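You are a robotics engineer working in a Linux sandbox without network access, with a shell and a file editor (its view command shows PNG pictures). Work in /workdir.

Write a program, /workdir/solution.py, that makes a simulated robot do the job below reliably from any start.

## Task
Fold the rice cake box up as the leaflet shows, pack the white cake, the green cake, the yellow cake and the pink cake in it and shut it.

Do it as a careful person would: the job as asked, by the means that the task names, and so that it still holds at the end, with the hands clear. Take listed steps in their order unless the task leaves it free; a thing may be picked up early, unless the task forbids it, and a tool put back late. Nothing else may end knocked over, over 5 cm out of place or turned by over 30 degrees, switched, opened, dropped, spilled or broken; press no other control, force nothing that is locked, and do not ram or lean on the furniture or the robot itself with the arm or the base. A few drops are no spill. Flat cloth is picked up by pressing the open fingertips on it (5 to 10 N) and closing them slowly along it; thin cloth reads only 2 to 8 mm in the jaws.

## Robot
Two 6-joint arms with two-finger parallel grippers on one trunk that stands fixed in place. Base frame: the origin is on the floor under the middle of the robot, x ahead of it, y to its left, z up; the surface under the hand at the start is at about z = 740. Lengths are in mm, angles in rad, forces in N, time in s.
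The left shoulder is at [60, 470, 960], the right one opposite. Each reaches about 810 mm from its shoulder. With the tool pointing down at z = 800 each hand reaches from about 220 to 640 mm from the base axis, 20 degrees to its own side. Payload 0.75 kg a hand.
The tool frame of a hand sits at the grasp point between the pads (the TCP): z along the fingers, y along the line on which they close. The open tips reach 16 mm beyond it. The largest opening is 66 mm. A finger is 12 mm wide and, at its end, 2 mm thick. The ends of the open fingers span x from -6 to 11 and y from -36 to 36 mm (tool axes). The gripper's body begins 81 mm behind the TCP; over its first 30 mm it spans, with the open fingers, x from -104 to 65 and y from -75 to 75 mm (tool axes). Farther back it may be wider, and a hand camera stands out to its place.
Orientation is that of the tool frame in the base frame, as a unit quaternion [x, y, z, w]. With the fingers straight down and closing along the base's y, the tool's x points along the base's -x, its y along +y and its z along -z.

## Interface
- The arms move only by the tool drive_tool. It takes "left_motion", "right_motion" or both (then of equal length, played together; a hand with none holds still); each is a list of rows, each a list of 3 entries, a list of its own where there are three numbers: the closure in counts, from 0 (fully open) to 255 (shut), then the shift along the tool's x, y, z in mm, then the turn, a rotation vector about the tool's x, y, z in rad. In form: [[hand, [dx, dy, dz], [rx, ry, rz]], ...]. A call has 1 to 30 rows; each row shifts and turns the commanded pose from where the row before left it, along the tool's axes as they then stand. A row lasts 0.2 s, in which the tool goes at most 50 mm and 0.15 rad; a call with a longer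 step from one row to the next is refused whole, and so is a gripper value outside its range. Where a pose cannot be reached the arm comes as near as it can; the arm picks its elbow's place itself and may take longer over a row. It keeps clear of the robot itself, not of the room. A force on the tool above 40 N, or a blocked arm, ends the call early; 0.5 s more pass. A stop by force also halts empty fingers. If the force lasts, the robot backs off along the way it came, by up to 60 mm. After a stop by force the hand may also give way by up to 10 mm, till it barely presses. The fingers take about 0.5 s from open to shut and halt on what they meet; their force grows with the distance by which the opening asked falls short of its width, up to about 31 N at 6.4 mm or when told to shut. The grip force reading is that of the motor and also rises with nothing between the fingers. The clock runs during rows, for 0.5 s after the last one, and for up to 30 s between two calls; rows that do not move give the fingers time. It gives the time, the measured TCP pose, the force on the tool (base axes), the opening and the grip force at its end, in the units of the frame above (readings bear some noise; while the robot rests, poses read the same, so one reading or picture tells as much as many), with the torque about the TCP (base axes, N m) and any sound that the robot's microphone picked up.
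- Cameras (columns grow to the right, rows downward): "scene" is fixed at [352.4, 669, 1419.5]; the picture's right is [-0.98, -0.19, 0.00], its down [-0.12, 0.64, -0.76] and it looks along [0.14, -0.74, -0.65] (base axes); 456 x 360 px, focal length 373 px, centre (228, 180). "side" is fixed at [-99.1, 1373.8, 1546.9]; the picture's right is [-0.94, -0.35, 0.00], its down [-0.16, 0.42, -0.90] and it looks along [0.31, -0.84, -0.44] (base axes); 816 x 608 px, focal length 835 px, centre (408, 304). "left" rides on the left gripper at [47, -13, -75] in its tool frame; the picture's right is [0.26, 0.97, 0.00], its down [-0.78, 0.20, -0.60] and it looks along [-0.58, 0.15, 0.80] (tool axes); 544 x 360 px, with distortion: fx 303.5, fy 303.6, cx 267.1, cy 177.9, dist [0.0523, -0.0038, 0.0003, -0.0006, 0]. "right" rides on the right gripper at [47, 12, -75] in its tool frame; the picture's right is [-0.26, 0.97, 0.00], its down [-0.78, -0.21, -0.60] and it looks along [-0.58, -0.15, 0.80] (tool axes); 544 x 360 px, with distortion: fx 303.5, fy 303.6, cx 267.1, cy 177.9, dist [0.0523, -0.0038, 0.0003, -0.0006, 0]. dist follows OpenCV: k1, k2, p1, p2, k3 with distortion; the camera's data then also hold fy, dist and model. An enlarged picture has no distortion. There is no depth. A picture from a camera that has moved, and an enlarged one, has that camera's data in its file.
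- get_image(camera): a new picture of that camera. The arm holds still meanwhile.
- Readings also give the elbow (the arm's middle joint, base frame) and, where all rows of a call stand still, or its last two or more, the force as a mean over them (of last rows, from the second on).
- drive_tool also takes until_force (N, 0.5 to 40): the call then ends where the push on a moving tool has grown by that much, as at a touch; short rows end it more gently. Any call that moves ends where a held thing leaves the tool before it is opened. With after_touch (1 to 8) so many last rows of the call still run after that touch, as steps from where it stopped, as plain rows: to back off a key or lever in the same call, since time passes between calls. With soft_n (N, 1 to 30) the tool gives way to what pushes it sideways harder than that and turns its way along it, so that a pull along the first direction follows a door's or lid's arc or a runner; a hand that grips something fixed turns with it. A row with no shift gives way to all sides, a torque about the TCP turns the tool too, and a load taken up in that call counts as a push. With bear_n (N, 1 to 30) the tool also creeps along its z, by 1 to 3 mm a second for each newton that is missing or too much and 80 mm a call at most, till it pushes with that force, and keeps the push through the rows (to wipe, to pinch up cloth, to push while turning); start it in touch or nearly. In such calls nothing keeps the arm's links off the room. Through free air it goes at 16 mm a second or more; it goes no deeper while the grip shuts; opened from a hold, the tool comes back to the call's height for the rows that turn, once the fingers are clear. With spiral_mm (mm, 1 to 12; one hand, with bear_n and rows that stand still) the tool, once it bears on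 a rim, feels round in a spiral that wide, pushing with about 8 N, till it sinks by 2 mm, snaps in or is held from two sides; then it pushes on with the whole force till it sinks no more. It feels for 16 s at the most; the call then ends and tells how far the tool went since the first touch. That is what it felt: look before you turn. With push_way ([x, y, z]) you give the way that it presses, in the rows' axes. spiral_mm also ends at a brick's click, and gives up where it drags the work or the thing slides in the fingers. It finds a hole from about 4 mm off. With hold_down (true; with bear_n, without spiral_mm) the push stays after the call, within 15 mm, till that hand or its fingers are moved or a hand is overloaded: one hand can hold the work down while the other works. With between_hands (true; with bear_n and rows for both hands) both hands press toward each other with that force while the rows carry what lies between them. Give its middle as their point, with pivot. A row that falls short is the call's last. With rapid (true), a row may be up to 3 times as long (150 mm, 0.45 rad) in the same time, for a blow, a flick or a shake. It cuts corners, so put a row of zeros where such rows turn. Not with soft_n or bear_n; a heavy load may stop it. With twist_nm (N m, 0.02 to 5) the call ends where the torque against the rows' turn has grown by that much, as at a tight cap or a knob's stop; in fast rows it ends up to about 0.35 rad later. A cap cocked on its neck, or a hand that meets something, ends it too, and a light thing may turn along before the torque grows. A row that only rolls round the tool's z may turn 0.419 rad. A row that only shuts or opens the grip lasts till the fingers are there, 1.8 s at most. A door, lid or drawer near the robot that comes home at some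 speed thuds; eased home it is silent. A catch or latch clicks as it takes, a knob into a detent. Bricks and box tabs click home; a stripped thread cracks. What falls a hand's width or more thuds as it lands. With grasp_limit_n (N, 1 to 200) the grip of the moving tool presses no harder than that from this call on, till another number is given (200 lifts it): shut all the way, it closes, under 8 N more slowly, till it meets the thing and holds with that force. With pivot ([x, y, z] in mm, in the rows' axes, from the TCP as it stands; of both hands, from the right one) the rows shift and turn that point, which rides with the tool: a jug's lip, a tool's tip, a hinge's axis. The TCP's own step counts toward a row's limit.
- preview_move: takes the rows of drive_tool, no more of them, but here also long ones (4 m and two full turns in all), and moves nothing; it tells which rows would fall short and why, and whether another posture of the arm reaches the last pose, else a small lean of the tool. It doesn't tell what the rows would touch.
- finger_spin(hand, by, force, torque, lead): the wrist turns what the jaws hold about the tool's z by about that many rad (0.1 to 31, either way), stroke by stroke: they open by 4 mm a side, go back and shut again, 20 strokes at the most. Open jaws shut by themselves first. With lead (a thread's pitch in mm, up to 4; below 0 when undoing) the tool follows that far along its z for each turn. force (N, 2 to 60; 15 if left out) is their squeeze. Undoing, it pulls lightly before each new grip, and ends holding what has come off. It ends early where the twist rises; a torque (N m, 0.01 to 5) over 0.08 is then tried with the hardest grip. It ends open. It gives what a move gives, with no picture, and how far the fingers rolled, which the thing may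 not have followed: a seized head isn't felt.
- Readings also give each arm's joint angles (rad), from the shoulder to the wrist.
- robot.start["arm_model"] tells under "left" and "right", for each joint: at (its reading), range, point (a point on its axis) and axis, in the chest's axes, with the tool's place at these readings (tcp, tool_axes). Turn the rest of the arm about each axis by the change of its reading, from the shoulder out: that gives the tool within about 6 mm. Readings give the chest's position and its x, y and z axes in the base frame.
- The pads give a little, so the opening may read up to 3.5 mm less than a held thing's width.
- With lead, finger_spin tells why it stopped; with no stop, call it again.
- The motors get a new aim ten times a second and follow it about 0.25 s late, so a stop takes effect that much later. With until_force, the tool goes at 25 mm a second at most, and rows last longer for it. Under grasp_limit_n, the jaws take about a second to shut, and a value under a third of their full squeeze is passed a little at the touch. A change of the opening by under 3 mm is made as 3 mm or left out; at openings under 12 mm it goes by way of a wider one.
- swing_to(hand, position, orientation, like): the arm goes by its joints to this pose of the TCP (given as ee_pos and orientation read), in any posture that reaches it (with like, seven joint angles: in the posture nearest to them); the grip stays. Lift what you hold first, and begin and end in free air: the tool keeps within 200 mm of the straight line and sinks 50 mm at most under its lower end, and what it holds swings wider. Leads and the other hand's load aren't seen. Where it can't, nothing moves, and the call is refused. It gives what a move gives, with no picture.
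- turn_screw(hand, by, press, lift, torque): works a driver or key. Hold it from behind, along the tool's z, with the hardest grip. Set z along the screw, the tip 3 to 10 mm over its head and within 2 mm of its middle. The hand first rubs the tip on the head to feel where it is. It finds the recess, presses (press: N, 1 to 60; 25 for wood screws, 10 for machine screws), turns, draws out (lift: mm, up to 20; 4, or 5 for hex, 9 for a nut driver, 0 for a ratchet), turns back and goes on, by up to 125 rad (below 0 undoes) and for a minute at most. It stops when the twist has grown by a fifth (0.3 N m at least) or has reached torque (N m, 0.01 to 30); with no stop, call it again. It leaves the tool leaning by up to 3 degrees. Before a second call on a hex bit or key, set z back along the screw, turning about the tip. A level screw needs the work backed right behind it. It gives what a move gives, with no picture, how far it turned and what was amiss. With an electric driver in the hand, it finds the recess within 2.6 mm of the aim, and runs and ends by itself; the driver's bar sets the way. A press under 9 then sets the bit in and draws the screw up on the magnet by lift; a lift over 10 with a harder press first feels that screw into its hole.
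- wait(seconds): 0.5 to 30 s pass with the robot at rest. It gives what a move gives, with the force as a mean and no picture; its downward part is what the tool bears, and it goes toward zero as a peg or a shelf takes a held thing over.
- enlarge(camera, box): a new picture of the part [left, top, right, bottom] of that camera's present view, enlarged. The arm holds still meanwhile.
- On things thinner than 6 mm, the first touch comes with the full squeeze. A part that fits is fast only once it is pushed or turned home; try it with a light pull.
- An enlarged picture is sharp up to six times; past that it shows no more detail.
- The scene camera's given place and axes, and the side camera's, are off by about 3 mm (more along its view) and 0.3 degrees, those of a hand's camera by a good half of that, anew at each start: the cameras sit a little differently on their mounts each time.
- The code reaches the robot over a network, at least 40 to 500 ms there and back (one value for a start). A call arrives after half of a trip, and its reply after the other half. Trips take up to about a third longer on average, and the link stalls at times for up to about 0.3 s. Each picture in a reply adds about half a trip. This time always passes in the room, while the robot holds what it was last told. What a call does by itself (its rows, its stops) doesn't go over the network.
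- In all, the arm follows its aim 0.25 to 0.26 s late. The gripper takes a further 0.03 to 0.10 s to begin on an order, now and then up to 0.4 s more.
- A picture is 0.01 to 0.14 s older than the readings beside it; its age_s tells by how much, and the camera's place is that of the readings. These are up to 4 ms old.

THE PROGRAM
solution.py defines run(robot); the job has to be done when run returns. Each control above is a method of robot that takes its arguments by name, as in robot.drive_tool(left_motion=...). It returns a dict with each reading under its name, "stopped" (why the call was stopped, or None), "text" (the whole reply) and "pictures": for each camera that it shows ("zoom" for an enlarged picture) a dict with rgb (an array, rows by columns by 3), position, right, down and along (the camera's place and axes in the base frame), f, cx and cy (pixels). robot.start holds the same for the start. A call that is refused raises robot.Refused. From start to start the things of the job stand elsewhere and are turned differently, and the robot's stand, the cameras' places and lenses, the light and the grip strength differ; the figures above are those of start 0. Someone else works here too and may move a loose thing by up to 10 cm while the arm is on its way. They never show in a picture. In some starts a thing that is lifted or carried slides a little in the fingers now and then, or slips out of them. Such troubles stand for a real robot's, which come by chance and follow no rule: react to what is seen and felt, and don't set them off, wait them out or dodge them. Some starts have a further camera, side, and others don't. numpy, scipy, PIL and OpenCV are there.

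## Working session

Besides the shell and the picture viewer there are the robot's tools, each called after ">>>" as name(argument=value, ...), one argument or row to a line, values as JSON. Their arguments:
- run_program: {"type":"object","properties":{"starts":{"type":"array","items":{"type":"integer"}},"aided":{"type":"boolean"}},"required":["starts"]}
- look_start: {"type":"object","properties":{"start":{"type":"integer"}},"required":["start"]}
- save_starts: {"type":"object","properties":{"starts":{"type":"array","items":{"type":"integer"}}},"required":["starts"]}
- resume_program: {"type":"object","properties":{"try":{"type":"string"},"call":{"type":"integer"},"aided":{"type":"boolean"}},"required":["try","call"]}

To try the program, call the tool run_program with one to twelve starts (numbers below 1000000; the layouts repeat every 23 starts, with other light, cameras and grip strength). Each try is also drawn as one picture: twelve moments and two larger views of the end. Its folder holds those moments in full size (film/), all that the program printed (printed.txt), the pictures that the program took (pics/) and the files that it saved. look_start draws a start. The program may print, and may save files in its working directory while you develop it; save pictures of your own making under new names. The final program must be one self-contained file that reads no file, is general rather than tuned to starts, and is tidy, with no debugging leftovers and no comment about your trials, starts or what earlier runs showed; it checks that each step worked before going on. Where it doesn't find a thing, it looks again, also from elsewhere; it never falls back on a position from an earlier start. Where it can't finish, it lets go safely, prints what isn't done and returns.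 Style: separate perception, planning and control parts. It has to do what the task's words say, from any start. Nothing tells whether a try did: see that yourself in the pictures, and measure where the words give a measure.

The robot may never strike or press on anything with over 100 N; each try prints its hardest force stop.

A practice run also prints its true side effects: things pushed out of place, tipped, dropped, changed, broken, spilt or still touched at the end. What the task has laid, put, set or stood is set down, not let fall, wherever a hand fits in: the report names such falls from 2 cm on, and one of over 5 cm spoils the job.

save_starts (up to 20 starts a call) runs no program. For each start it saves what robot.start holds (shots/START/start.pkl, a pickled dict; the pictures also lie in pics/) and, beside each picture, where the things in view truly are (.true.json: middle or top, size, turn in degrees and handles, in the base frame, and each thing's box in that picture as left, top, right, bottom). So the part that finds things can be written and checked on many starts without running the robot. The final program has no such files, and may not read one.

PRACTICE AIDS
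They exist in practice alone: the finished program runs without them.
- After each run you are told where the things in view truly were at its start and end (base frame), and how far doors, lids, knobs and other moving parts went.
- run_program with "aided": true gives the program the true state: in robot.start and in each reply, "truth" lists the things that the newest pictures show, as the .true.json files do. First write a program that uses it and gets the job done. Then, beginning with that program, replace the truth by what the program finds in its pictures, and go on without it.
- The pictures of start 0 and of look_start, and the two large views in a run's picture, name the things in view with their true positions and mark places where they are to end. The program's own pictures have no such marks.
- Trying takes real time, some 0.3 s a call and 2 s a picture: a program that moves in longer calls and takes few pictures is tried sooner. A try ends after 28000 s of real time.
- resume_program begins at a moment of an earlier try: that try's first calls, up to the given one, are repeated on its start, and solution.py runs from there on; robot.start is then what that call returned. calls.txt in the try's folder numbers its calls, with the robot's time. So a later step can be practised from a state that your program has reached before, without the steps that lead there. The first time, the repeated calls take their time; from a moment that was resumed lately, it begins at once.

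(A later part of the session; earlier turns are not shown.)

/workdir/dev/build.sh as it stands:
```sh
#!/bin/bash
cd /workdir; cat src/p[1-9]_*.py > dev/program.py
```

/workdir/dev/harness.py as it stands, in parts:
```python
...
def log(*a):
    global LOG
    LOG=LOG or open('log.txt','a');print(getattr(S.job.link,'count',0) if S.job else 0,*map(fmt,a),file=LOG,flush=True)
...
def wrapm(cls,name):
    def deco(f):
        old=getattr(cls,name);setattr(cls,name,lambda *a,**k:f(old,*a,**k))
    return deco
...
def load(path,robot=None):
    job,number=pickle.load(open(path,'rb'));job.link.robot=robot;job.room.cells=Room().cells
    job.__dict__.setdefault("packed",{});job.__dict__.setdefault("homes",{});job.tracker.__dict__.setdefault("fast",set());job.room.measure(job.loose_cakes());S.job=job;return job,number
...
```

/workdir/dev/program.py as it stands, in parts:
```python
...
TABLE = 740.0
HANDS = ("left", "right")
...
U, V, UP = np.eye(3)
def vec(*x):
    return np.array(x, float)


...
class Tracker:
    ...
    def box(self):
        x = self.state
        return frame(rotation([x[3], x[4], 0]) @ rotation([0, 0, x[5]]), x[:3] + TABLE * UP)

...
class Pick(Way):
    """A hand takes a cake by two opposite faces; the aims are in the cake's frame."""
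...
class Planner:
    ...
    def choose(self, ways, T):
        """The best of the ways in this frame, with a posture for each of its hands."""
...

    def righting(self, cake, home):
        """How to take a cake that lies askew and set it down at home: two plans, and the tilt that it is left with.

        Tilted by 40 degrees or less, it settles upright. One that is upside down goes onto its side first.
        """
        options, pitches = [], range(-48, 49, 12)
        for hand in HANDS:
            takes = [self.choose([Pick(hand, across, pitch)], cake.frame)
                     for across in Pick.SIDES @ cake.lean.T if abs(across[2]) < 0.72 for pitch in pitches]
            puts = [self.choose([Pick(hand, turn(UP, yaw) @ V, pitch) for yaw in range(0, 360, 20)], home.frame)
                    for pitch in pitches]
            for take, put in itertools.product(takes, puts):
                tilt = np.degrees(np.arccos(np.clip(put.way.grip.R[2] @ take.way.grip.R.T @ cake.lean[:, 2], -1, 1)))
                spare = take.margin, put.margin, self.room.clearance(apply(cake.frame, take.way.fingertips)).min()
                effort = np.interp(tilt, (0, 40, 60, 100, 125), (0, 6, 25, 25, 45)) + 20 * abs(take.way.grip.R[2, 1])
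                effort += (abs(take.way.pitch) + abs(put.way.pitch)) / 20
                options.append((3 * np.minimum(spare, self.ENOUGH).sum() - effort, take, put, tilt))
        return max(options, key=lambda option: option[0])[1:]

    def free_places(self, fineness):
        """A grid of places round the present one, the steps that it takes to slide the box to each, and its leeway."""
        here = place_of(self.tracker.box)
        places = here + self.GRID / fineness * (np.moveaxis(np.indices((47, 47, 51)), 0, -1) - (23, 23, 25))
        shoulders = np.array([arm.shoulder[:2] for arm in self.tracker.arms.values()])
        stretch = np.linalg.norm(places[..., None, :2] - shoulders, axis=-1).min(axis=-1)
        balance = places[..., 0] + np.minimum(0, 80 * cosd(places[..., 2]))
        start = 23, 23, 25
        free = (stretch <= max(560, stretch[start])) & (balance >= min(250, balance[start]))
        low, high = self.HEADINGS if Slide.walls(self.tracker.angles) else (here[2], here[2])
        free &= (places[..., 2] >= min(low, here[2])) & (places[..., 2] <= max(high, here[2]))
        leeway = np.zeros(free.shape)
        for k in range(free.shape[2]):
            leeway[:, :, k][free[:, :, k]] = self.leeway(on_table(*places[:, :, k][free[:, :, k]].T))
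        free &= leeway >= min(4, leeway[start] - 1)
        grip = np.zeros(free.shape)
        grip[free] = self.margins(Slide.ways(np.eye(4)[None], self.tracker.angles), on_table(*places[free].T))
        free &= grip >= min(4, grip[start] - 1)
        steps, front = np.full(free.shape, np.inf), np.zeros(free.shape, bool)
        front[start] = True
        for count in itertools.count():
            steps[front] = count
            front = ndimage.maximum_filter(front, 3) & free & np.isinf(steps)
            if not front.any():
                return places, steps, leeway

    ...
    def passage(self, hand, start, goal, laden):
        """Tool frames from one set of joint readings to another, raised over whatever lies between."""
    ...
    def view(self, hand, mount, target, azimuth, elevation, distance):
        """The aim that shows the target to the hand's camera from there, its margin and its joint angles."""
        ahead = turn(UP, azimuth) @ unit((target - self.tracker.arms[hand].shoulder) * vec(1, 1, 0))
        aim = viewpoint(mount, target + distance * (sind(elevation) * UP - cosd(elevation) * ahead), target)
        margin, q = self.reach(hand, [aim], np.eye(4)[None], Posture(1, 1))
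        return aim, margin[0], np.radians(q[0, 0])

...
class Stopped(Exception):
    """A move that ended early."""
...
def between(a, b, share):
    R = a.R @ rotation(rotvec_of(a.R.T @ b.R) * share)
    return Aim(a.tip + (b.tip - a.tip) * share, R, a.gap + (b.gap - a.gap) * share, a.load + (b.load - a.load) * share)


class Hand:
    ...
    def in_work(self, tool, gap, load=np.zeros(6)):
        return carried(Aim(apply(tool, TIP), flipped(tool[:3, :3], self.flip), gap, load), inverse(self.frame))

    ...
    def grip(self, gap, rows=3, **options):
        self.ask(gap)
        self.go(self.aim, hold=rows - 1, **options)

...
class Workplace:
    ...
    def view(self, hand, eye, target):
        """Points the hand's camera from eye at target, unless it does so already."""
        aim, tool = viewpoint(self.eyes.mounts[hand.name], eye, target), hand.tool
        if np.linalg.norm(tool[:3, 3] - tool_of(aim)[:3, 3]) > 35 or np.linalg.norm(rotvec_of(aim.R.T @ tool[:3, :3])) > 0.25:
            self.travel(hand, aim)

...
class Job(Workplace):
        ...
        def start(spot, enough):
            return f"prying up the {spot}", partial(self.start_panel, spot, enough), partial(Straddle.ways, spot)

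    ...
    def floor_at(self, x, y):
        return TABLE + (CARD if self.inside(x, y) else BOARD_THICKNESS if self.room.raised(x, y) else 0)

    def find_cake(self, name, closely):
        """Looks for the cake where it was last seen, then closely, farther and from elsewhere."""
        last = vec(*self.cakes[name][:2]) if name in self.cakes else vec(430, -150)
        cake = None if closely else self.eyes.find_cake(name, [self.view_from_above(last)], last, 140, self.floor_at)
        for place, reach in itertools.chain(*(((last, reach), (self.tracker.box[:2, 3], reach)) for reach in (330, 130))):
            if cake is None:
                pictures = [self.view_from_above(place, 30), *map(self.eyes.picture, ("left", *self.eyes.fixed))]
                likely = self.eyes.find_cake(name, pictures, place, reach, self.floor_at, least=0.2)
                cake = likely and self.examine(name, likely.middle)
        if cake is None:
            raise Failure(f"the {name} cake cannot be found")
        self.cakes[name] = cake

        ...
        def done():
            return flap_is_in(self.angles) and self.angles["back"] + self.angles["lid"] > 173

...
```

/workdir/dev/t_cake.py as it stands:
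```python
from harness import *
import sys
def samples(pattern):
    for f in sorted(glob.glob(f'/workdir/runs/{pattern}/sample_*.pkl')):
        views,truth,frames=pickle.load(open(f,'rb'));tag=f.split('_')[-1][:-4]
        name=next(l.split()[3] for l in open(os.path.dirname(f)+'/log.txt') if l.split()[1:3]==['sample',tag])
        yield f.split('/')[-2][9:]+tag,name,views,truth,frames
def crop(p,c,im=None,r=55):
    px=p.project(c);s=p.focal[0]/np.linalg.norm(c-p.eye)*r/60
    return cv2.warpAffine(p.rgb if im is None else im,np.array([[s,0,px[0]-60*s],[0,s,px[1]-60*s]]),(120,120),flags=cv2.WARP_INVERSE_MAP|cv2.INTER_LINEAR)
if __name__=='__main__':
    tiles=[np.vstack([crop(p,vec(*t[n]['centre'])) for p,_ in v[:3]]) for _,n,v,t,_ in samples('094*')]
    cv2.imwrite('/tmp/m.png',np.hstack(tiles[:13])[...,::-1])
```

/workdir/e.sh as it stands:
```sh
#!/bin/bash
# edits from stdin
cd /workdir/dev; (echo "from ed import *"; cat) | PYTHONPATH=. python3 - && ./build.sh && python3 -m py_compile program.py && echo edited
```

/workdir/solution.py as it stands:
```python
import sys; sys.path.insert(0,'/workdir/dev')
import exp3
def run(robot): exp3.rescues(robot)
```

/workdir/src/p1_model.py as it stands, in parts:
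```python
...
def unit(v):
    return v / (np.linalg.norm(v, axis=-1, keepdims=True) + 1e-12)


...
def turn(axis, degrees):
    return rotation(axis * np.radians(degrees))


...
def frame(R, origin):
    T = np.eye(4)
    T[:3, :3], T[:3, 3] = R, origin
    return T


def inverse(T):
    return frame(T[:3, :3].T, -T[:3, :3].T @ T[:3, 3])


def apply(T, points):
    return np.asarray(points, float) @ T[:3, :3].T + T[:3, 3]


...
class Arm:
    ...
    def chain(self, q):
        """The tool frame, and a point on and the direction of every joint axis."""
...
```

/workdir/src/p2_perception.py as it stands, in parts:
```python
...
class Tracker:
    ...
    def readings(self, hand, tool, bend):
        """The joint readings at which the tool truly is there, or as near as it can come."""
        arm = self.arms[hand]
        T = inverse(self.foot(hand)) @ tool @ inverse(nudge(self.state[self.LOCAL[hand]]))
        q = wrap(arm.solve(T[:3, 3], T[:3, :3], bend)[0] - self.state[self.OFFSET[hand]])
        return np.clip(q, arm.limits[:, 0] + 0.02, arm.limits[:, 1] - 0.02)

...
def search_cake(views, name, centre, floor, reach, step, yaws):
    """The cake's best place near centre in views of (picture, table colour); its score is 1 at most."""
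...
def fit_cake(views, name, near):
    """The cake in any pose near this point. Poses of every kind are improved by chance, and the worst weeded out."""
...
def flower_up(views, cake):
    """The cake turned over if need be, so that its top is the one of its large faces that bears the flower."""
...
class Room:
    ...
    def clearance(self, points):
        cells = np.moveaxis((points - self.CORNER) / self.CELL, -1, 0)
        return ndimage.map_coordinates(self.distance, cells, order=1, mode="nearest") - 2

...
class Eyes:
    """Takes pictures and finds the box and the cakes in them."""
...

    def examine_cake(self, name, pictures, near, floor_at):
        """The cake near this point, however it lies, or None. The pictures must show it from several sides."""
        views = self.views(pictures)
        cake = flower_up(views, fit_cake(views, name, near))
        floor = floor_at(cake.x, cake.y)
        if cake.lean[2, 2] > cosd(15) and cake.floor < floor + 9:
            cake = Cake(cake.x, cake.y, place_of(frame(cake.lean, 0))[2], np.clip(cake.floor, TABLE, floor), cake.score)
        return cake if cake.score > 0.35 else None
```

```bash
cd /workdir/runs; for s in 96 102; do echo == $s; grep -E "EXAM|RIGHT|DONE|FAILED|STOP|gripped" 095_start$s/log.txt | cut -c1-130; done; for s in 107 95 101; do echo == $s; grep -E "EXAM|RIGHT|DONE|FAILED|STOP" 095_start$s/log.txt | cut -c1-130; done; grep " cake white" 095_start96/log.txt | tail -5
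```

```text
== 96
62 gripped r A/B [-4.0 24.2 10.1] [-3.8 -25.6 10.3] gap 49.8 F [-7.3 -5.0 1.9] q [33, 48, 71, 9, 71, -147] 3.6
87 EXAM white none true [450.0, -181.0, 776.0] t90 near[658 34 767] 
104 EXAM white none true [450.0, -181.0, 776.0] t90 near[669 181 755] 
120 EXAM white none true [450.0, -181.0, 776.0] t90 near[470 -256 755] 
137 EXAM white none true [450.0, -181.0, 776.0] t90 near[381 132 755] 
137 FAILED the white cake cannot be found
147 gripped r A/B [2.2 -24.5 11.3] [2.5 25.6 11.6] gap 50.1 F [0.1 0.5 1.2] q [48, 46, 75, -11, 49, 53] 2.9
169 EXAM green 323 -116 f21 s0.83 tilt90 err [0.0 1.0 -1.0] t90 
169 RIGHT right take p36 m7 roll1 tips7 put p-48 m12 tilt6 0.1s
173 gripped r A/B [7.8 -21.1 12.6] [-4.8 25.1 13.6] gap 47.9 F [-1.9 -2.0 1.6] q [66, 26, 122, -76, 26, 122] 3.0
175 gripped r A/B [9.3 -22.5 64] [-2.9 23.8 65] gap 47.9 F [2.0 3.9 -2.5] q [66, 18, 121, -61, 30, 105] 2.4
198 EXAM green 450 -79 f12 s0.89 flat err [-1.0 -0.0 -0.0] t0 
198 DONE green 1 0
== 102
50 gripped r A/B [2.4 -23.9 12.0] [2.6 25.9 12.1] gap 49.8 F [3.7 -1.2 1.1] q [47, 53, 62, 3, 54, -13] 5.3
71 EXAM green 343 -210 f1 s0.91 tilt180 err [2.0 -2.0 1.0] t180 
71 RIGHT right take p36 m16 roll0 tips20 put p-48 m16 tilt96 0.2s
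75 gripped r A/B [-16.1 -18.8 12.2] [16.2 16.6 12.2] gap 47.9 F [-0.3 1.6 3.5] q [61, 36, 109, -45, 56, 138] 3.4
77 gripped r A/B [-17.0 -19.3 62] [15.2 16.1 62] gap 47.9 F [1.0 3.0 -4.0] q [61, 28, 110, -42, 61, 132] 3.5
99 EXAM green 447 -25 f23 s0.81 tilt92 err [1.0 -1.0 1.0] t90 
99 RIGHT right take p0 m16 roll-1 tips23 put p-48 m16 tilt44 0.1s
104 gripped r A/B [5.2 22.5 8.7] [-9.3 -23.2 8.4] gap 47.9 F [5.0 5.8 2.8] q [49, 63, 38, 0, 80, -112] 3.6
106 gripped r A/B [5.4 23.9 59] [-9.0 -21.7 59] gap 47.9 F [3.5 3.3 -3.3] q [49, 61, 33, 0, 87, -112] 3.4
127 EXAM green 437 -21 f12 s0.93 flat err [1.0 -1.0 0.0] t0 
127 DONE green 2 0
137 gripped r A/B [1.8 -25.4 13.0] [2.0 24.4 13.1] gap 49.8 F [-0.7 -0.5 1.7] q [38, 58, 52, 4, 59, -16] 3.1
160 EXAM white none true [525.0, -101.0, 776.0] t90 near[734 116 755] 
177 EXAM white none true [525.0, -101.0, 776.0] t90 near[735 114 755] 
194 EXAM white 526 -103 f21 s0.59 tilt90 err [1.0 -2.0 0.0] t90 
194 RIGHT right take p12 m22 roll-0 tips22 put p12 m22 tilt90 0.3s
198 gripped r A/B [16.8 -18.3 13.2] [-11.5 22.7 13.3] gap 49.8 F [-1.1 -1.4 2.2] q [39, 53, 60, -1, 56, 6] 3.4
200 gripped r A/B [14.1 -20.9 58] [-14.1 20.2 58] gap 49.8 F [2.4 1.8 -3.5] q [39, 49, 58, -1, 63, 6] 3.7
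221 EXAM white none true [532.0, -83.0, 776.0] t90 near[732 116 755] 
238 EXAM white none true [532.0, -83.0, 776.0] t90 near[732 116 755] 
255 EXAM white 534 -85 f21 s0.59 tilt90 err [2.0 -2.0 0.0] t90 
255 RIGHT right take p12 m22 roll-0 tips22 put p12 m22 tilt90 0.1s
259 gripped r A/B [16.9 -19.3 13.1] [-10.6 22.3 12.9] gap 49.8 F [-2.7 -2.9 2.6] q [40, 57, 51, -2, 61, 8] 3.4
261 gripped r A/B [13.0 -21.7 57] [-14.4 19.9 57] gap 49.8 F [-0.8 -0.7 -2.7] q [40, 53, 50, -2, 67, 8] 4.1
282 EXAM white none true [531.0, -84.0, 776.0] t90 near[730 118 755] 
299 EXAM white none true [531.0, -84.0, 776.0] t90 near[733 116 755] 
316 EXAM white 533 -86 f21 s0.57 tilt90 err [2.0 -2.0 0.0] t90 
316 RIGHT right take p12 m22 roll-1 tips22 put p12 m22 tilt90 0.1s
320 gripped r A/B [16.0 -20.2 13.9] [-11.3 21.4 13.1] gap 49.8 F [-7.9 -6.7 2.1] q [40, 57, 52, -3, 61, 9] 3.5
322 gripped r A/B [13.2 -20.8 58] [-14.2 20.8 57] gap 49.8 F [3.7 3.5 -3.5] q [40, 53, 50, -3, 67, 8] 3.3
343 EXAM white none true [533.0, -83.0, 776.0] t90 near[734 116 755] 
360 EXAM white none true [533.0, -83.0, 776.0] t90 near[732 116 755] 
377 EXAM white 535 -86 f21 s0.60 tilt90 err [2.0 -3.0 0.0] t90 
377 RIGHT right take p12 m22 roll-1 tips22 put p12 m22 tilt90 0.1s
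381 gripped r A/B [16.2 -20.8 13.9] [-11.5 20.6 13.3] gap 49.8 F [-7.9 -6.4 1.1] q [40, 57, 51, -3, 61, 8] 3.0
383 gripped r A/B [14.2 -22.4 59] [-13.5 19.0 59] gap 49.8 F [-1.1 -0.2 -3.7] q [39, 54, 49, -2, 68, 8] 3.4
404 EXAM white none true [533.0, -83.0, 776.0] t90 near[732 116 755] 
421 EXAM white none true [533.0, -83.0, 776.0] t90 near[733 116 755] 
438 EXAM white 535 -85 f21 s0.60 tilt90 err [2.0 -2.0 0.0] t90 
438 RIGHT right take p12 m22 roll-1 tips22 put p12 m22 tilt90 0.1s
442 gripped r A/B [15.9 -20.7 13.0] [-11.8 20.7 12.0] gap 49.8 F [-3.1 -2.2 1.6] q [40, 57, 51, -3, 61, 8] 3.8
444 gripped r A/B [12.5 -21.4 58] [-15.2 20.0 58] gap 49.8 F [0.1 0.0 -3.8] q [40, 54, 49, -3, 68, 8] 3.3
== 107
78 EXAM pink 378 -101 f32 s0.36 tilt99 err [-4.0 -8.0 -10.0] t0 
78 RIGHT right take p48 m9 roll3 tips4 put p-48 m13 tilt3 0.1s
106 EXAM pink 450 -115 f20 s0.77 tilt90 err [-4.0 -2.0 -1.0] t90 
106 RIGHT right take p-48 m18 roll1 tips20 put p36 m17 tilt6 0.1s
130 EXAM pink 455 -168 f20 s0.75 tilt90 err [-4.0 -1.0 -1.0] t90 
130 RIGHT right take p24 m3 roll0 tips-2 put p-48 m13 tilt18 0.1s
158 EXAM pink 451 -117 f11 s0.88 flat err [-4.0 -2.0 -1.0] t0 
158 DONE pink 3 0
190 EXAM white 324 -206 f11 s0.77 flat err [-5.0 -1.0 -1.0] t0 
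190 DONE white 0 0
== 95
80 EXAM white 575 -411 f7 s0.56 tilt93 err [1.0 0.0 -2.0] t90 
80 RIGHT right take p12 m22 roll1 tips52 put p-48 m14 tilt33 0.1s
107 EXAM white 449 -368 f10 s0.90 flat err [1.0 0.0 -2.0] t0 
107 DONE white 1 0
139 EXAM pink 433 -326 f19 s0.80 tilt91 err [1.0 1.0 -2.0] t90 
139 RIGHT right take p24 m2 roll0 tips3 put p-48 m17 tilt19 0.1s
167 EXAM pink 395 -223 f10 s0.96 flat err [1.0 1.0 -2.0] t0 
167 DONE pink 1 0
== 101
80 EXAM white 245 -217 f0 s0.62 tilt178 err [-1.0 -2.0 0.0] t180 
80 RIGHT right take p-36 m11 roll-0 tips58 put p48 m17 tilt98 0.2s
108 EXAM white 474 -232 f18 s0.51 tilt88 err [-2.0 -2.0 -3.0] t90 
108 RIGHT right take p-36 m22 roll-2 tips17 put p48 m17 tilt4 0.1s
136 EXAM white 475 -231 f8 s0.67 flat err [-3.0 -2.0 -4.0] t0 
136 DONE white 2 0
167 EXAM pink 489 -123 f41 s0.76 tilt1 err [-2.0 -4.0 -1.0] t0 
167 RIGHT right take p0 m22 roll0 tips12 put p0 m22 tilt1 0.2s
192 EXAM pink 383 -127 f9 s0.79 flat err [-2.0 -1.0 -3.0] t0 
192 DONE pink 1 0
59 cake white 1 40 458 -178 y-3 f12 s0.85 err 2 -2 0 y0 t0
75 cake white 4 330 658 34 y90 f12 s0.56 err 208 214 -9 y13 t90
92 cake white 4 330 669 181 y18 f0 s0.67 err 219 362 -21 y31 t90
109 cake white 4 130 470 -256 y-3 f0 s0.62 err 20 -76 -21 y10 t90
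125 cake white 4 130 381 132 y3 f0 s0.28 err -69 313 -21 y16 t90
```

```bash
cd /workdir; ./e.sh <<'E'
between(p3,"    def righting(self, cake, home):","    def free_places(",'''    def righting(self, cake, home):
        """How to take a cake that lies askew and set it down at home: two plans, and the tilt that it is left with.

        Tilted by 40 degrees or less, it settles upright. Else it goes onto its side for now, its top towards the arm.
        """
        options, pitches = [], range(-48, 49, 12)
        for hand, arm in self.tracker.arms.items():
            takes = [self.choose([Pick(hand, across, pitch)], cake.frame)
                     for across in Pick.SIDES @ cake.lean.T if abs(across[2]) < 0.72 for pitch in pitches]
            puts = [self.choose([Pick(hand, turn(UP, yaw) @ V, pitch)], home.frame)
                    for yaw in range(0, 360, 20) for pitch in pitches]
            outward = unit(home.middle - arm.shoulder) @ home.frame[:3, :3]
            for take in takes:
                tips = self.room.clearance(apply(cake.frame, take.way.fingertips)).min()
                tops = np.array([put.way.grip.R for put in puts]) @ take.way.grip.R.T @ cake.lean[:, 2]
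                for put, top, tilt in zip(puts, tops, np.degrees(np.arccos(np.clip(tops[:, 2], -1, 1)))):
                    effort = np.interp(tilt, (0, 40, 60, 100, 125), (0, 6, 25, 25, 45)) + 8 * (tilt > 45) * (top @ outward + 1)
                    effort += 20 * abs(take.way.grip.R[2, 1]) + (abs(take.way.pitch) + abs(put.way.pitch)) / 20
                    spare = sum(min(margin, self.ENOUGH) for margin in (take.margin, put.margin, tips))
                    options.append((3 * spare - effort, take, put, tilt))
        return max(options, key=lambda option: option[0])[1:]

''')
sub(p5,'''        last = vec(*self.cakes[name][:2]) if name in self.cakes else vec(430, -150)
''','''        last, box = vec(*self.cakes[name][:2]) if name in self.cakes else vec(430, -150), self.tracker.box[:2, 3]
''')
sub(p5,"for place, reach in itertools.chain(*(((last, reach), (self.tracker.box[:2, 3], reach)) for reach in (330, 130))):","for place, reach in ((last, 140), (box, 140), ((last + box) / 2, 200), (last, 330), (box, 330)):")
sub(p5,"least=0.2","least=0.3")
between(p2,"    def examine_cake(self, name","        floor = floor_at(cake.x, cake.y)",'''    def examine_cake(self, name, pictures, near, floor_at):
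        """The cake near this point, however it lies, or None. The pictures must show it from several sides."""
        views = self.views(pictures)
        steep = [view for view in views if view[0].name in HANDS]
        near = search_cake(steep, name, near, TABLE + 20, 90, 3.0, (0, 30, 60)).middle
        cake = flower_up(views, fit_cake(views, name, near))
''')
sub(p2,"cake.score > 0.35","cake.score > 0.42")
E
cd dev; cat > t_exam.py <<'E'
from t_cake import *
class E(Eyes):
    def __init__(s,v): s.v=v
    def views(s,p): return s.v
def one(f):
    views,truth,frames,name,near=pickle.load(open(f,'rb'));t=truth[name];c=vec(*t['centre'])
    inside=lambda x,y:np.all(np.abs(apply(inverse(frames[0]),(x,y,740))[:2])<(75,80))
    k=P.Eyes.__dict__['examine_cake'].__defaults__
    steep=[v for v in views if v[0].name in HANDS];n=search_cake(steep,name,near,TABLE+20,90,3.0,(0,30,60)).middle
    k=flower_up(views,fit_cake(views,name,n));tilt=np.degrees(np.arccos(k.lean[2,2]));err=np.linalg.norm(k.middle-c)
    far=np.linalg.norm((near-c)[:2])
    bad=(err>9 or abs(tilt-t['tilt'])>13) if k.score>.42 else far<110
    return f"{f.split('/')[-2][9:]}:{f[-8:-4]} {name} far{far:.0f} n{np.linalg.norm((n-c)[:2]):.0f} e{err:.0f} t{tilt:.0f}/{t['tilt']} s{k.score:.2f}"+' inbox'*int(inside(*c[:2])),bad,k.score,far
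if __name__=='__main__':
    import multiprocessing as mp
    r=mp.Pool(os.cpu_count()).map(one,sorted(glob.glob(f'/workdir/runs/{sys.argv[1]}/exam_*.pkl')))
    print(len(r),'bad:','; '.join(x[0] for x in r if x[1]));print('present',np.sort([x[2] for x in r if x[3]<110]).round(2)[:12],'absent',np.sort([x[2] for x in r if x[3]>=110]).round(2)[-6:])
E
nproc; time python3 t_exam.py '095*'
```

```text
edited
2
59 bad: 
present [0.5  0.55 0.57 0.57 0.58 0.58 0.59 0.59 0.62 0.62 0.63 0.66] absent [0.33 0.33 0.33 0.33 0.33 0.34]
real	1m15.972s
user	2m18.317s
sys	0m1.849s
```

```bash
cd /workdir; cat >> dev/exp3.py <<'E'
def faults(robot,**k):
    """whole run; every cake is let go once somewhere on its way"""
    rng=np.random.default_rng(int(abs(robot.start['right_ee_pos'][0])*10));done=set()
    @wrapm(Job,'set_down')
    def _(old,s,name,way):
        if name in done: return old(s,name,way)
        done.add(name);hand=s.hands[way.pick.hand];hand.frame=s.tracker.box
        aims=[hand.in_work(t,0.0) for t in s.planner.passage(hand.name,hand.servo.q,hand.readings(way.aim(66),1),True)]
        tips=np.array([a.tip for a in aims]);left=np.r_[np.cumsum(np.linalg.norm(np.diff(tips[:,:2],axis=0),axis=1)[::-1])[::-1],0]
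        d=rng.uniform(0,min(150,left[0]));i=max(int(np.argmax(left<=d)),1);share=(left[i-1]-d)/max(left[i-1]-left[i],1e-6)
        hand.go(*aims[:i],between(aims[i-1],aims[i],np.clip(share,0,1)),step=45,spin=.14,laden=True)
        log('DROP',name,d,hand.aim.tip);hand.grip(OPEN);raise Stopped('injected')
    harness.run(robot,**k)
E
printf "import sys; sys.path.insert(0,'/workdir/dev')\nimport exp3\ndef run(robot): exp3.faults(robot)\n" > solution.py; python3 -c "import solution"
```

```text
(no output)
```

>>> run_program(
  starts=[127,128,129,130,131,132,133,134,135,136],
  aided=true,
)

```text
start 127: the program ran to its end; ended at 1393 s after 809 calls; force stops 1, the hardest at 40 N; side effects: cake plain was dropped, not set down; white cake was let fall 6 cm into its place; picture: runs/096_start127/film.png
truly, at the start (base frame, mm): rice cake box middle [446.0, 267.0, 741.0], turned -16.0 degrees; white cake middle [464.0, -113.0, 767.0], turned 93.0 degrees; rice cake box inside top [447.0, 268.0, 743.0], turned -16.0 degrees; green cake middle [455.0, -17.0, 767.0], turned 101.0 degrees; yellow cake middle [368.0, -121.0, 767.0], turned 89.0 degrees; pink cake middle [360.0, -26.0, 767.0], turned 97.0 degrees; cake board middle [412.0, -69.0, 746.0], turned 95.0 degrees; rice cake box front wall middle [418.0, 164.0, 741.0], turned to -0.0 degrees (shut 90.0, open 0.0); rice cake box left front ear middle [310.0, 193.0, 741.0], turned to -0.0 degrees (shut 90.0, open 0.0); rice cake box wall top middle [410.0, 137.0, 741.0], turned to -0.0 degrees (shut 90.0, open 0.0); rice cake box inner wall middle [403.0, 111.0, 741.0], turned to -0.0 degrees (shut 90.0, open 0.0); rice cake box left side middle [339.0, 296.0, 741.0], turned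 to 0.0 degrees (shut 90.0, open 0.0); rice cake box right front ear middle [524.0, 133.0, 741.0], turned to -0.0 degrees (shut 90.0, open 0.0); rice cake box right side middle [553.0, 237.0, 741.0], turned to 0.0 degrees (shut 90.0, open 0.0); rice cake box back wall middle [475.0, 369.0, 741.0], turned to -0.0 degrees (shut 90.0, open 0.0); rice cake box left back ear middle [368.0, 398.0, 741.0], turned to 0.0 degrees (shut 90.0, open 0.0)
truly, at the end (base frame, mm): rice cake box middle [300.0, 151.0, 741.0], turned -4.0 degrees; white cake middle [274.0, 174.0, 758.0], turned 173.0 degrees; rice cake box inside top [300.0, 152.0, 743.0], turned -4.0 degrees; green cake middle [455.0, -17.0, 767.0], turned 101.0 degrees; yellow cake middle [368.0, -121.0, 767.0], turned 89.0 degrees; pink cake middle [360.0, -26.0, 767.0], turned 97.0 degrees; rice cake box lid flap middle [319.0, 407.0, 861.0], turned to 63.0 degrees (shut 90.0, open 0.0); rice cake box left lid wing middle [234.0, 340.0, 822.0], turned to 95.4 degrees (shut 90.0, open 0.0); rice cake box lid middle [314.0, 341.0, 804.0], turned to -1.6 degrees (shut 90.0, open 0.0); rice cake box right lid wing middle [396.0, 329.0, 822.0], turned to 89.3 degrees (shut 90.0, open 0.0); rice cake box back wall middle [308.0, 253.0, 754.0], turned to 30.5 degrees (shut 90.0, open 0.0); rice cake box left back ear middle [248.0, 233.0, 765.0], turned to 88.6 degrees (shut 90.0, open 0.0); rice cake box right back ear middle [365.0, 226.0, 767.0], turned to 86.9 degrees (shut 90.0, open 0.0); cake board middle [412.0, -69.0, 746.0], turned 95.0 degrees; box leaflet middle [755.0, 101.0, 873.0], turned -103.0 degrees; rice cake box left side middle [215.0, 157.0, 766.0], turned to 91.2 degrees (shut 90.0, open 0.0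)
truly, parts that move: rice cake box front wall turns from 90 (shut) to 0 (open) degrees: -0 at the start, -0.1 to 90.5 on the way, 89.5 at the end; rice cake box left front ear turns from 90 (shut) to 0 (open) degrees: -0 at the start, -32 to 151.6 on the way, 89.6 at the end; rice cake box wall top turns from 90 (shut) to 0 (open) degrees: -0 at the start, -0 to 98.1 on the way, 79.5 at the end; rice cake box inner wall turns from 90 (shut) to 0 (open) degrees: -0 at the start, -0 to 107.6 on the way, 99.5 at the end; rice cake box left side turns from 90 (shut) to 0 (open) degrees: 0 at the start, -0.2 to 149.6 on the way, 91.2 at the end; rice cake box right front ear turns from 90 (shut) to 0 (open) degrees: -0 at the start, -23.6 to 158.2 on the way, 89.6 at the end; rice cake box right side turns from 90 (shut) to 0 (open) degrees: 0 at the start, 0 to 147 on the way, 88.8 at the end; rice cake box back wall turns from 90 (shut) to 0 (open) degrees: -0 at the start, -9.1 to 90.5 on the way, 30.5 at the end
GIVEN UP at 18 the white cake is out of reach

start 128: the program ran to its end; ended at 2083 s after 1252 calls; force stops 2, the hardest at 40 N; side effects: cake berry was dropped, not set down; pink cake was let fall 6 cm into its place; picture: runs/096_start128/film.png
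truly, at the start (base frame, mm): rice cake box middle [324.0, 169.0, 741.0], turned -65.0 degrees; white cake middle [536.0, -114.0, 767.0], turned 179.0 degrees; rice cake box inside top [325.0, 169.0, 743.0], turned -65.0 degrees; green cake middle [440.0, -116.0, 767.0], turned -173.0 degrees; yellow cake middle [539.0, -210.0, 767.0], turned 175.0 degrees; pink cake middle [443.0, -212.0, 767.0], turned -177.0 degrees; cake board middle [489.0, -163.0, 746.0], turned -179.0 degrees; rice cake box front wall middle [227.0, 125.0, 741.0], turned to -0.0 degrees (shut 90.0, open 0.0); rice cake box right front ear middle [272.0, 23.0, 741.0], turned to -0.0 degrees (shut 90.0, open 0.0); rice cake box wall top middle [202.0, 113.0, 741.0], turned to -0.0 degrees (shut 90.0, open 0.0); rice cake box right side middle [370.0, 68.0, 741.0], turned to 0.0 degrees (shut 90.0, open 0.0); rice cake box inner wall middle [177.0, 102.0, 741.0], turned to -0.0 degrees (shut 90.0, open 0.0); rice cake box left front ear middle [180.0, 225.0, 741.0], turned to -0.0 degrees (shut 90.0, open 0.0); rice cake box left side middle [278.0, 270.0, 741.0], turned to 0.0 degrees (shut 90.0, open 0.0); rice cake box back wall middle [420.0, 213.0, 741.0], turned to -0.0 degrees (shut 90.0, open 0.0); rice cake box right back ear middle [466.0, 112.0, 741.0], turned to 0.0 degrees (shut 90.0, open 0.0)
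truly, at the end (base frame, mm): rice cake box middle [317.0, 121.0, 741.0], turned -16.0 degrees; white cake middle [293.0, 166.0, 758.0], turned -107.0 degrees; rice cake box inside top [317.0, 123.0, 743.0], turned -16.0 degrees; green cake middle [276.0, 108.0, 758.0], turned 72.0 degrees; yellow cake middle [360.0, 146.0, 758.0], turned -18.0 degrees; pink cake middle [408.0, -20.0, 755.0], turned -130.0 degrees; rice cake box lid flap middle [386.0, 361.0, 865.0], turned to 74.4 degrees (shut 90.0, open 0.0); rice cake box left lid wing middle [289.0, 319.0, 824.0], turned to 90.9 degrees (shut 90.0, open 0.0); rice cake box lid middle [370.0, 303.0, 806.0], turned to -0.7 degrees (shut 90.0, open 0.0); rice cake box right lid wing middle [445.0, 274.0, 824.0], turned to 93.1 degrees (shut 90.0, open 0.0); rice cake box left back ear middle [282.0, 213.0, 766.0], turned to 90.1 degrees (shut 90.0, open 0.0); rice cake box back wall middle [345.0, 220.0, 754.0], turned to 31.4 degrees (shut 90.0, open 0.0); rice cake box right back ear middle [396.0, 181.0, 767.0], turned to 86.9 degrees (shut 90.0, open 0.0); rice cake box left side middle [234.0, 145.0, 766.0], turned to 89.8 degrees (shut 90.0, open 0.0); rice cake box right side middle [400.0, 97.0, 766.0], turned to 88.8 degrees (shut 90.0, open 0.0); rice cake box wall top middle [295.0, 46.0, 791.0], turned to 79.6 degrees (shut 90.0, open 0.0)
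truly, parts that move: rice cake box front wall turns from 90 (shut) to 0 (open) degrees: -0 at the start, -0 to 90.6 on the way, 89.5 at the end; rice cake box right front ear turns from 90 (shut) to 0 (open) degrees: -0 at the start, -15.1 to 159.7 on the way, 89.6 at the end; rice cake box wall top turns from 90 (shut) to 0 (open) degrees: -0 at the start, -0 to 97.9 on the way, 79.6 at the end; rice cake box right side turns from 90 (shut) to 0 (open) degrees: 0 at the start, 0 to 143.8 on the way, 88.8 at the end; rice cake box inner wall turns from 90 (shut) to 0 (open) degrees: -0 at the start, -0.1 to 108.5 on the way, 99.4 at the end; rice cake box left front ear turns from 90 (shut) to 0 (open) degrees: -0 at the start, -33.6 to 159.9 on the way, 89.6 at the end; rice cake box left side turns from 90 (shut) to 0 (open) degrees: 0 at the start, -0.3 to 149.9 on the way, 89.8 at the end; rice cake box back wall turns from 90 (shut) to 0 (open) degrees: -0 at the start, -10.5 to 90.5 on the way, 31.4 at the end
GIVEN UP at 21 the pink cake cannot be found

start 129: the program ran to its end; ended at 1997 s after 1038 calls; force stops 1, the hardest at 40 N; side effects: cake berry was dropped, not set down; yellow cake was let fall 4 cm into its place; pink cake was let fall 5 cm into its place; picture: runs/096_start129/film.png
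truly, at the start (base frame, mm): rice cake box middle [295.0, 65.0, 741.0], turned -58.0 degrees; white cake middle [402.0, -223.0, 767.0], turned -157.0 degrees; rice cake box inside top [297.0, 66.0, 743.0], turned -58.0 degrees; green cake middle [315.0, -263.0, 767.0], turned -149.0 degrees; yellow cake middle [442.0, -310.0, 767.0], turned -161.0 degrees; pink cake middle [355.0, -350.0, 767.0], turned -153.0 degrees; cake board middle [379.0, -287.0, 746.0], turned -155.0 degrees; rice cake box right side middle [354.0, -29.0, 741.0], turned to 0.0 degrees (shut 90.0, open 0.0); rice cake box right front ear middle [262.0, -86.0, 741.0], turned to -0.0 degrees (shut 90.0, open 0.0); rice cake box front wall middle [205.0, 9.0, 741.0], turned to -0.0 degrees (shut 90.0, open 0.0); rice cake box wall top middle [181.0, -6.0, 741.0], turned to -0.0 degrees (shut 90.0, open 0.0); rice cake box inner wall middle [158.0, -20.0, 741.0], turned to -0.0 degrees (shut 90.0, open 0.0); rice cake box right back ear middle [444.0, 26.0, 741.0], turned to 0.0 degrees (shut 90.0, open 0.0); rice cake box back wall middle [386.0, 121.0, 741.0], turned to -0.0 degrees (shut 90.0, open 0.0); rice cake box left side middle [237.0, 160.0, 741.0], turned to 0.0 degrees (shut 90.0, open 0.0); rice cake box left front ear middle [145.0, 103.0, 741.0], turned to -0.0 degrees (shut 90.0, open 0.0)
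truly, at the end (base frame, mm): rice cake box middle [327.0, -26.0, 741.0], turned -39.0 degrees; white cake middle [319.0, 21.0, 758.0], turned 51.0 degrees; rice cake box inside top [328.0, -25.0, 743.0], turned -39.0 degrees; green cake middle [279.0, -22.0, 758.0], turned -123.0 degrees; yellow cake middle [377.0, -37.0, 758.0], turned -45.0 degrees; pink cake middle [341.0, -83.0, 767.0], turned -47.0 degrees; rice cake box wall top middle [278.0, -87.0, 791.0], turned to 80.5 degrees (shut 90.0, open 0.0); rice cake box lid flap middle [283.0, -81.0, 774.0], turned to 88.3 degrees (shut 90.0, open 0.0); rice cake box front wall middle [276.0, -90.0, 766.0], turned to 89.5 degrees (shut 90.0, open 0.0); rice cake box inner wall middle [280.0, -84.0, 767.0], turned to 98.5 degrees (shut 90.0, open 0.0); rice cake box lid middle [332.0, -21.0, 792.0], turned to 91.2 degrees (shut 90.0, open 0.0); rice cake box right lid wing middle [392.0, -74.0, 774.0], turned to 93.5 degrees (shut 90.0, open 0.0); rice cake box right side middle [395.0, -81.0, 766.0], turned to 89.1 degrees (shut 90.0, open 0.0); cake board middle [379.0, -287.0, 746.0], turned -155.0 degrees; rice cake box left lid wing middle [266.0, 28.0, 774.0], turned to 90.9 degrees (shut 90.0, open 0.0); rice cake box left side middle [260.0, 28.0, 766.0], turned to 89.6 degrees (shut 90.0, open 0.0)
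truly, parts that move: rice cake box right side turns from 90 (shut) to 0 (open) degrees: 0 at the start, 0 to 143.2 on the way, 89.1 at the end; rice cake box right front ear turns from 90 (shut) to 0 (open) degrees: -0 at the start, -17.8 to 153.5 on the way, 89.6 at the end; rice cake box front wall turns from 90 (shut) to 0 (open) degrees: -0 at the start, -0.1 to 90.5 on the way, 89.5 at the end; rice cake box wall top turns from 90 (shut) to 0 (open) degrees: -0 at the start, -0 to 97.3 on the way, 80.5 at the end; rice cake box inner wall turns from 90 (shut) to 0 (open) degrees: -0 at the start, -0 to 108.8 on the way, 98.5 at the end; rice cake box right back ear turns from 90 (shut) to 0 (open) degrees: 0 at the start, -19 to 161.5 on the way, 89.4 at the end; rice cake box back wall turns from 90 (shut) to 0 (open) degrees: -0 at the start, -7.1 to 90.6 on the way, 87.3 at the end; rice cake box left side turns from 90 (shut) to 0 (open) degrees: 0 at the start, -0.3 to 143.8 on the way, 89.6 at the end
END

start 130: the program ran to its end; ended at 2090 s after 1157 calls; force stops 2, the hardest at 40 N; side effects: white cake was let fall 4 cm into its place; picture: runs/096_start130/film.png
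truly, at the start (base frame, mm): rice cake box middle [270.0, 175.0, 741.0], turned -70.0 degrees; white cake middle [340.0, -183.0, 767.0], turned -19.0 degrees; rice cake box inside top [272.0, 175.0, 743.0], turned -70.0 degrees; green cake middle [432.0, -212.0, 767.0], turned -11.0 degrees; yellow cake middle [369.0, -92.0, 767.0], turned -23.0 degrees; pink cake middle [461.0, -120.0, 767.0], turned -15.0 degrees; cake board middle [401.0, -152.0, 746.0], turned -17.0 degrees; rice cake box right side middle [308.0, 70.0, 741.0], turned to 0.0 degrees (shut 90.0, open 0.0); rice cake box right back ear middle [407.0, 106.0, 741.0], turned to 0.0 degrees (shut 90.0, open 0.0); rice cake box back wall middle [370.0, 211.0, 741.0], turned to -0.0 degrees (shut 90.0, open 0.0); rice cake box right front ear middle [207.0, 34.0, 741.0], turned to -0.0 degrees (shut 90.0, open 0.0); rice cake box right lid wing middle [502.0, 151.0, 741.0], turned to 0.0 degrees (shut 90.0, open 0.0); rice cake box front wall middle [170.0, 139.0, 741.0], turned to -0.0 degrees (shut 90.0, open 0.0); rice cake box lid middle [465.0, 245.0, 741.0], turned to 0.0 degrees (shut 90.0, open 0.0); rice cake box wall top middle [144.0, 129.0, 741.0], turned to -0.0 degrees (shut 90.0, open 0.0); rice cake box left side middle [232.0, 279.0, 741.0], turned to 0.0 degrees (shut 90.0, open 0.0)
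truly, at the end (base frame, mm): rice cake box middle [330.0, 112.0, 741.0], turned -17.0 degrees; white cake middle [362.0, 68.0, 768.0], turned -107.0 degrees; rice cake box inside top [330.0, 114.0, 743.0], turned -17.0 degrees; yellow cake middle [283.0, 88.0, 758.0], turned 162.0 degrees; pink cake middle [376.0, 138.0, 758.0], turned 165.0 degrees; rice cake box left back ear middle [295.0, 204.0, 766.0], turned to 89.4 degrees (shut 90.0, open 0.0); cake board middle [401.0, -152.0, 746.0], turned -17.0 degrees; rice cake box back wall middle [354.0, 192.0, 766.0], turned to 87.1 degrees (shut 90.0, open 0.0); rice cake box wall top middle [308.0, 37.0, 791.0], turned to 80.1 degrees (shut 90.0, open 0.0); rice cake box left lid wing middle [252.0, 138.0, 778.0], turned to 89.9 degrees (shut 90.0, open 0.0); rice cake box lid middle [332.0, 119.0, 796.0], turned to 88.5 degrees (shut 90.0, open 0.0); rice cake box right back ear middle [409.0, 170.0, 766.0], turned to 89.4 degrees (shut 90.0, open 0.0); rice cake box lid flap middle [310.0, 45.0, 782.0], turned to 90.0 degrees (shut 90.0, open 0.0); rice cake box left side middle [247.0, 137.0, 766.0], turned to 89.0 degrees (shut 90.0, open 0.0); rice cake box front wall middle [307.0, 34.0, 766.0], turned to 89.5 degrees (shut 90.0, open 0.0); rice cake box inner wall middle [309.0, 40.0, 768.0], turned to 99.0 degrees (shut 90.0, open 0.0)
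truly, parts that move: rice cake box right side turns from 90 (shut) to 0 (open) degrees: 0 at the start, 0 to 146.9 on the way, 89 at the end; rice cake box right back ear turns from 90 (shut) to 0 (open) degrees: 0 at the start, -24.6 to 162.4 on the way, 89.4 at the end; rice cake box back wall turns from 90 (shut) to 0 (open) degrees: -0 at the start, -5.1 to 90.6 on the way, 87.1 at the end; rice cake box right front ear turns from 90 (shut) to 0 (open) degrees: -0 at the start, -23.7 to 158.5 on the way, 89.6 at the end; rice cake box right lid wing turns from 90 (shut) to 0 (open) degrees: 0 at the start, 0 to 170.8 on the way, 91.9 at the end; rice cake box front wall turns from 90 (shut) to 0 (open) degrees: -0 at the start, -0.1 to 90.6 on the way, 89.5 at the end; rice cake box lid turns from 90 (shut) to 0 (open) degrees: 0 at the start, -1.8 to 90.7 on the way, 88.5 at the end; rice cake box wall top turns from 90 (shut) to 0 (open) degrees: -0 at the start, -0 to 96.9 on the way, 80.1 at the end
END

start 131: the program ran to its end; ended at 1993 s after 1106 calls; force stops 3, the hardest at 40 N; side effects: cake mugwort was dropped, not set down; green cake was let fall 5 cm into its place; picture: runs/096_start131/film.png
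truly, at the start (base frame, mm): rice cake box middle [370.0, 297.0, 741.0], turned -77.0 degrees; white cake middle [567.0, 4.0, 767.0], turned 169.0 degrees; rice cake box inside top [371.0, 297.0, 743.0], turned -77.0 degrees; green cake middle [472.0, 18.0, 767.0], turned 177.0 degrees; yellow cake middle [552.0, -91.0, 767.0], turned 165.0 degrees; pink cake middle [457.0, -77.0, 767.0], turned 173.0 degrees; cake board middle [512.0, -36.0, 746.0], turned 171.0 degrees; rice cake box right side middle [394.0, 188.0, 741.0], turned to 0.0 degrees (shut 90.0, open 0.0); rice cake box front wall middle [266.0, 274.0, 741.0], turned to -0.0 degrees (shut 90.0, open 0.0); rice cake box back wall middle [474.0, 320.0, 741.0], turned to -0.0 degrees (shut 90.0, open 0.0); rice cake box right front ear middle [289.0, 165.0, 741.0], turned to -0.0 degrees (shut 90.0, open 0.0); rice cake box wall top middle [239.0, 268.0, 741.0], turned to -0.0 degrees (shut 90.0, open 0.0); rice cake box right back ear middle [497.0, 211.0, 741.0], turned to 0.0 degrees (shut 90.0, open 0.0); rice cake box left side middle [346.0, 405.0, 741.0], turned to 0.0 degrees (shut 90.0, open 0.0); rice cake box inner wall middle [212.0, 262.0, 741.0], turned to -0.0 degrees (shut 90.0, open 0.0); rice cake box left front ear middle [241.0, 382.0, 741.0], turned to -0.0 degrees (shut 90.0, open 0.0)
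truly, at the end (base frame, mm): rice cake box middle [319.0, 114.0, 741.0], turned -17.0 degrees; white cake middle [294.0, 156.0, 758.0], turned -19.0 degrees; green cake middle [346.0, 74.0, 758.0], turned 168.0 degrees; yellow cake middle [278.0, 97.0, 758.0], turned -16.0 degrees; pink cake middle [364.0, 143.0, 758.0], turned 162.0 degrees; rice cake box left back ear middle [284.0, 206.0, 766.0], turned to 89.5 degrees (shut 90.0, open 0.0); rice cake box back wall middle [342.0, 192.0, 766.0], turned to 89.1 degrees (shut 90.0, open 0.0); rice cake box wall top middle [296.0, 38.0, 791.0], turned to 77.5 degrees (shut 90.0, open 0.0); rice cake box right back ear middle [398.0, 172.0, 766.0], turned to 89.5 degrees (shut 90.0, open 0.0); rice cake box front wall middle [295.0, 35.0, 766.0], turned to 89.6 degrees (shut 90.0, open 0.0); rice cake box lid middle [320.0, 119.0, 787.0], turned to 93.4 degrees (shut 90.0, open 0.0); rice cake box left lid wing middle [242.0, 140.0, 768.0], turned to 92.8 degrees (shut 90.0, open 0.0); rice cake box inner wall middle [297.0, 42.0, 768.0], turned to 101.5 degrees (shut 90.0, open 0.0); rice cake box left side middle [236.0, 139.0, 766.0], turned to 89.5 degrees (shut 90.0, open 0.0); rice cake box lid flap middle [298.0, 46.0, 764.0], turned to 86.7 degrees (shut 90.0, open 0.0); rice cake box right lid wing middle [397.0, 94.0, 768.0], turned to 93.1 degrees (shut 90.0, open 0.0)
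truly, parts that move: rice cake box right side turns from 90 (shut) to 0 (open) degrees: 0 at the start, 0 to 147.6 on the way, 89.5 at the end; rice cake box front wall turns from 90 (shut) to 0 (open) degrees: -0 at the start, -0.2 to 90.5 on the way, 89.6 at the end; rice cake box back wall turns from 90 (shut) to 0 (open) degrees: -0 at the start, -6.8 to 90.7 on the way, 89.1 at the end; rice cake box right front ear turns from 90 (shut) to 0 (open) degrees: -0 at the start, -25.8 to 161.7 on the way, 89.6 at the end; rice cake box wall top turns from 90 (shut) to 0 (open) degrees: -0 at the start, -0 to 97.4 on the way, 77.5 at the end; rice cake box right back ear turns from 90 (shut) to 0 (open) degrees: 0 at the start, -27.4 to 162.5 on the way, 89.5 at the end; rice cake box left side turns from 90 (shut) to 0 (open) degrees: 0 at the start, -0.2 to 145.9 on the way, 89.5 at the end; rice cake box inner wall turns from 90 (shut) to 0 (open) degrees: -0 at the start, -0.1 to 109.4 on the way, 101.5 at the end
END

start 132: the program ran to its end; ended at 2359 s after 1205 calls; force stops 3, the hardest at 40 N; side effects: none; picture: runs/096_start132/film.png
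truly, at the start (base frame, mm): rice cake box middle [334.0, 254.0, 741.0], turned -60.0 degrees; white cake middle [339.0, -172.0, 767.0], turned -14.0 degrees; rice cake box inside top [336.0, 255.0, 743.0], turned -60.0 degrees; green cake middle [433.0, -191.0, 767.0], turned -6.0 degrees; yellow cake middle [359.0, -78.0, 767.0], turned -18.0 degrees; pink cake middle [453.0, -97.0, 767.0], turned -10.0 degrees; cake board middle [396.0, -135.0, 746.0], turned -12.0 degrees; rice cake box right back ear middle [481.0, 211.0, 741.0], turned to 0.0 degrees (shut 90.0, open 0.0); rice cake box right side middle [390.0, 158.0, 741.0], turned to 0.0 degrees (shut 90.0, open 0.0); rice cake box back wall middle [426.0, 308.0, 741.0], turned to -0.0 degrees (shut 90.0, open 0.0); rice cake box right lid wing middle [567.0, 273.0, 741.0], turned to 0.0 degrees (shut 90.0, open 0.0); rice cake box lid middle [514.0, 358.0, 741.0], turned to 0.0 degrees (shut 90.0, open 0.0); rice cake box right front ear middle [297.0, 104.0, 741.0], turned to -0.0 degrees (shut 90.0, open 0.0); rice cake box left back ear middle [370.0, 403.0, 741.0], turned to 0.0 degrees (shut 90.0, open 0.0); rice cake box front wall middle [242.0, 201.0, 741.0], turned to -0.0 degrees (shut 90.0, open 0.0); rice cake box left side middle [278.0, 351.0, 741.0], turned to 0.0 degrees (shut 90.0, open 0.0)
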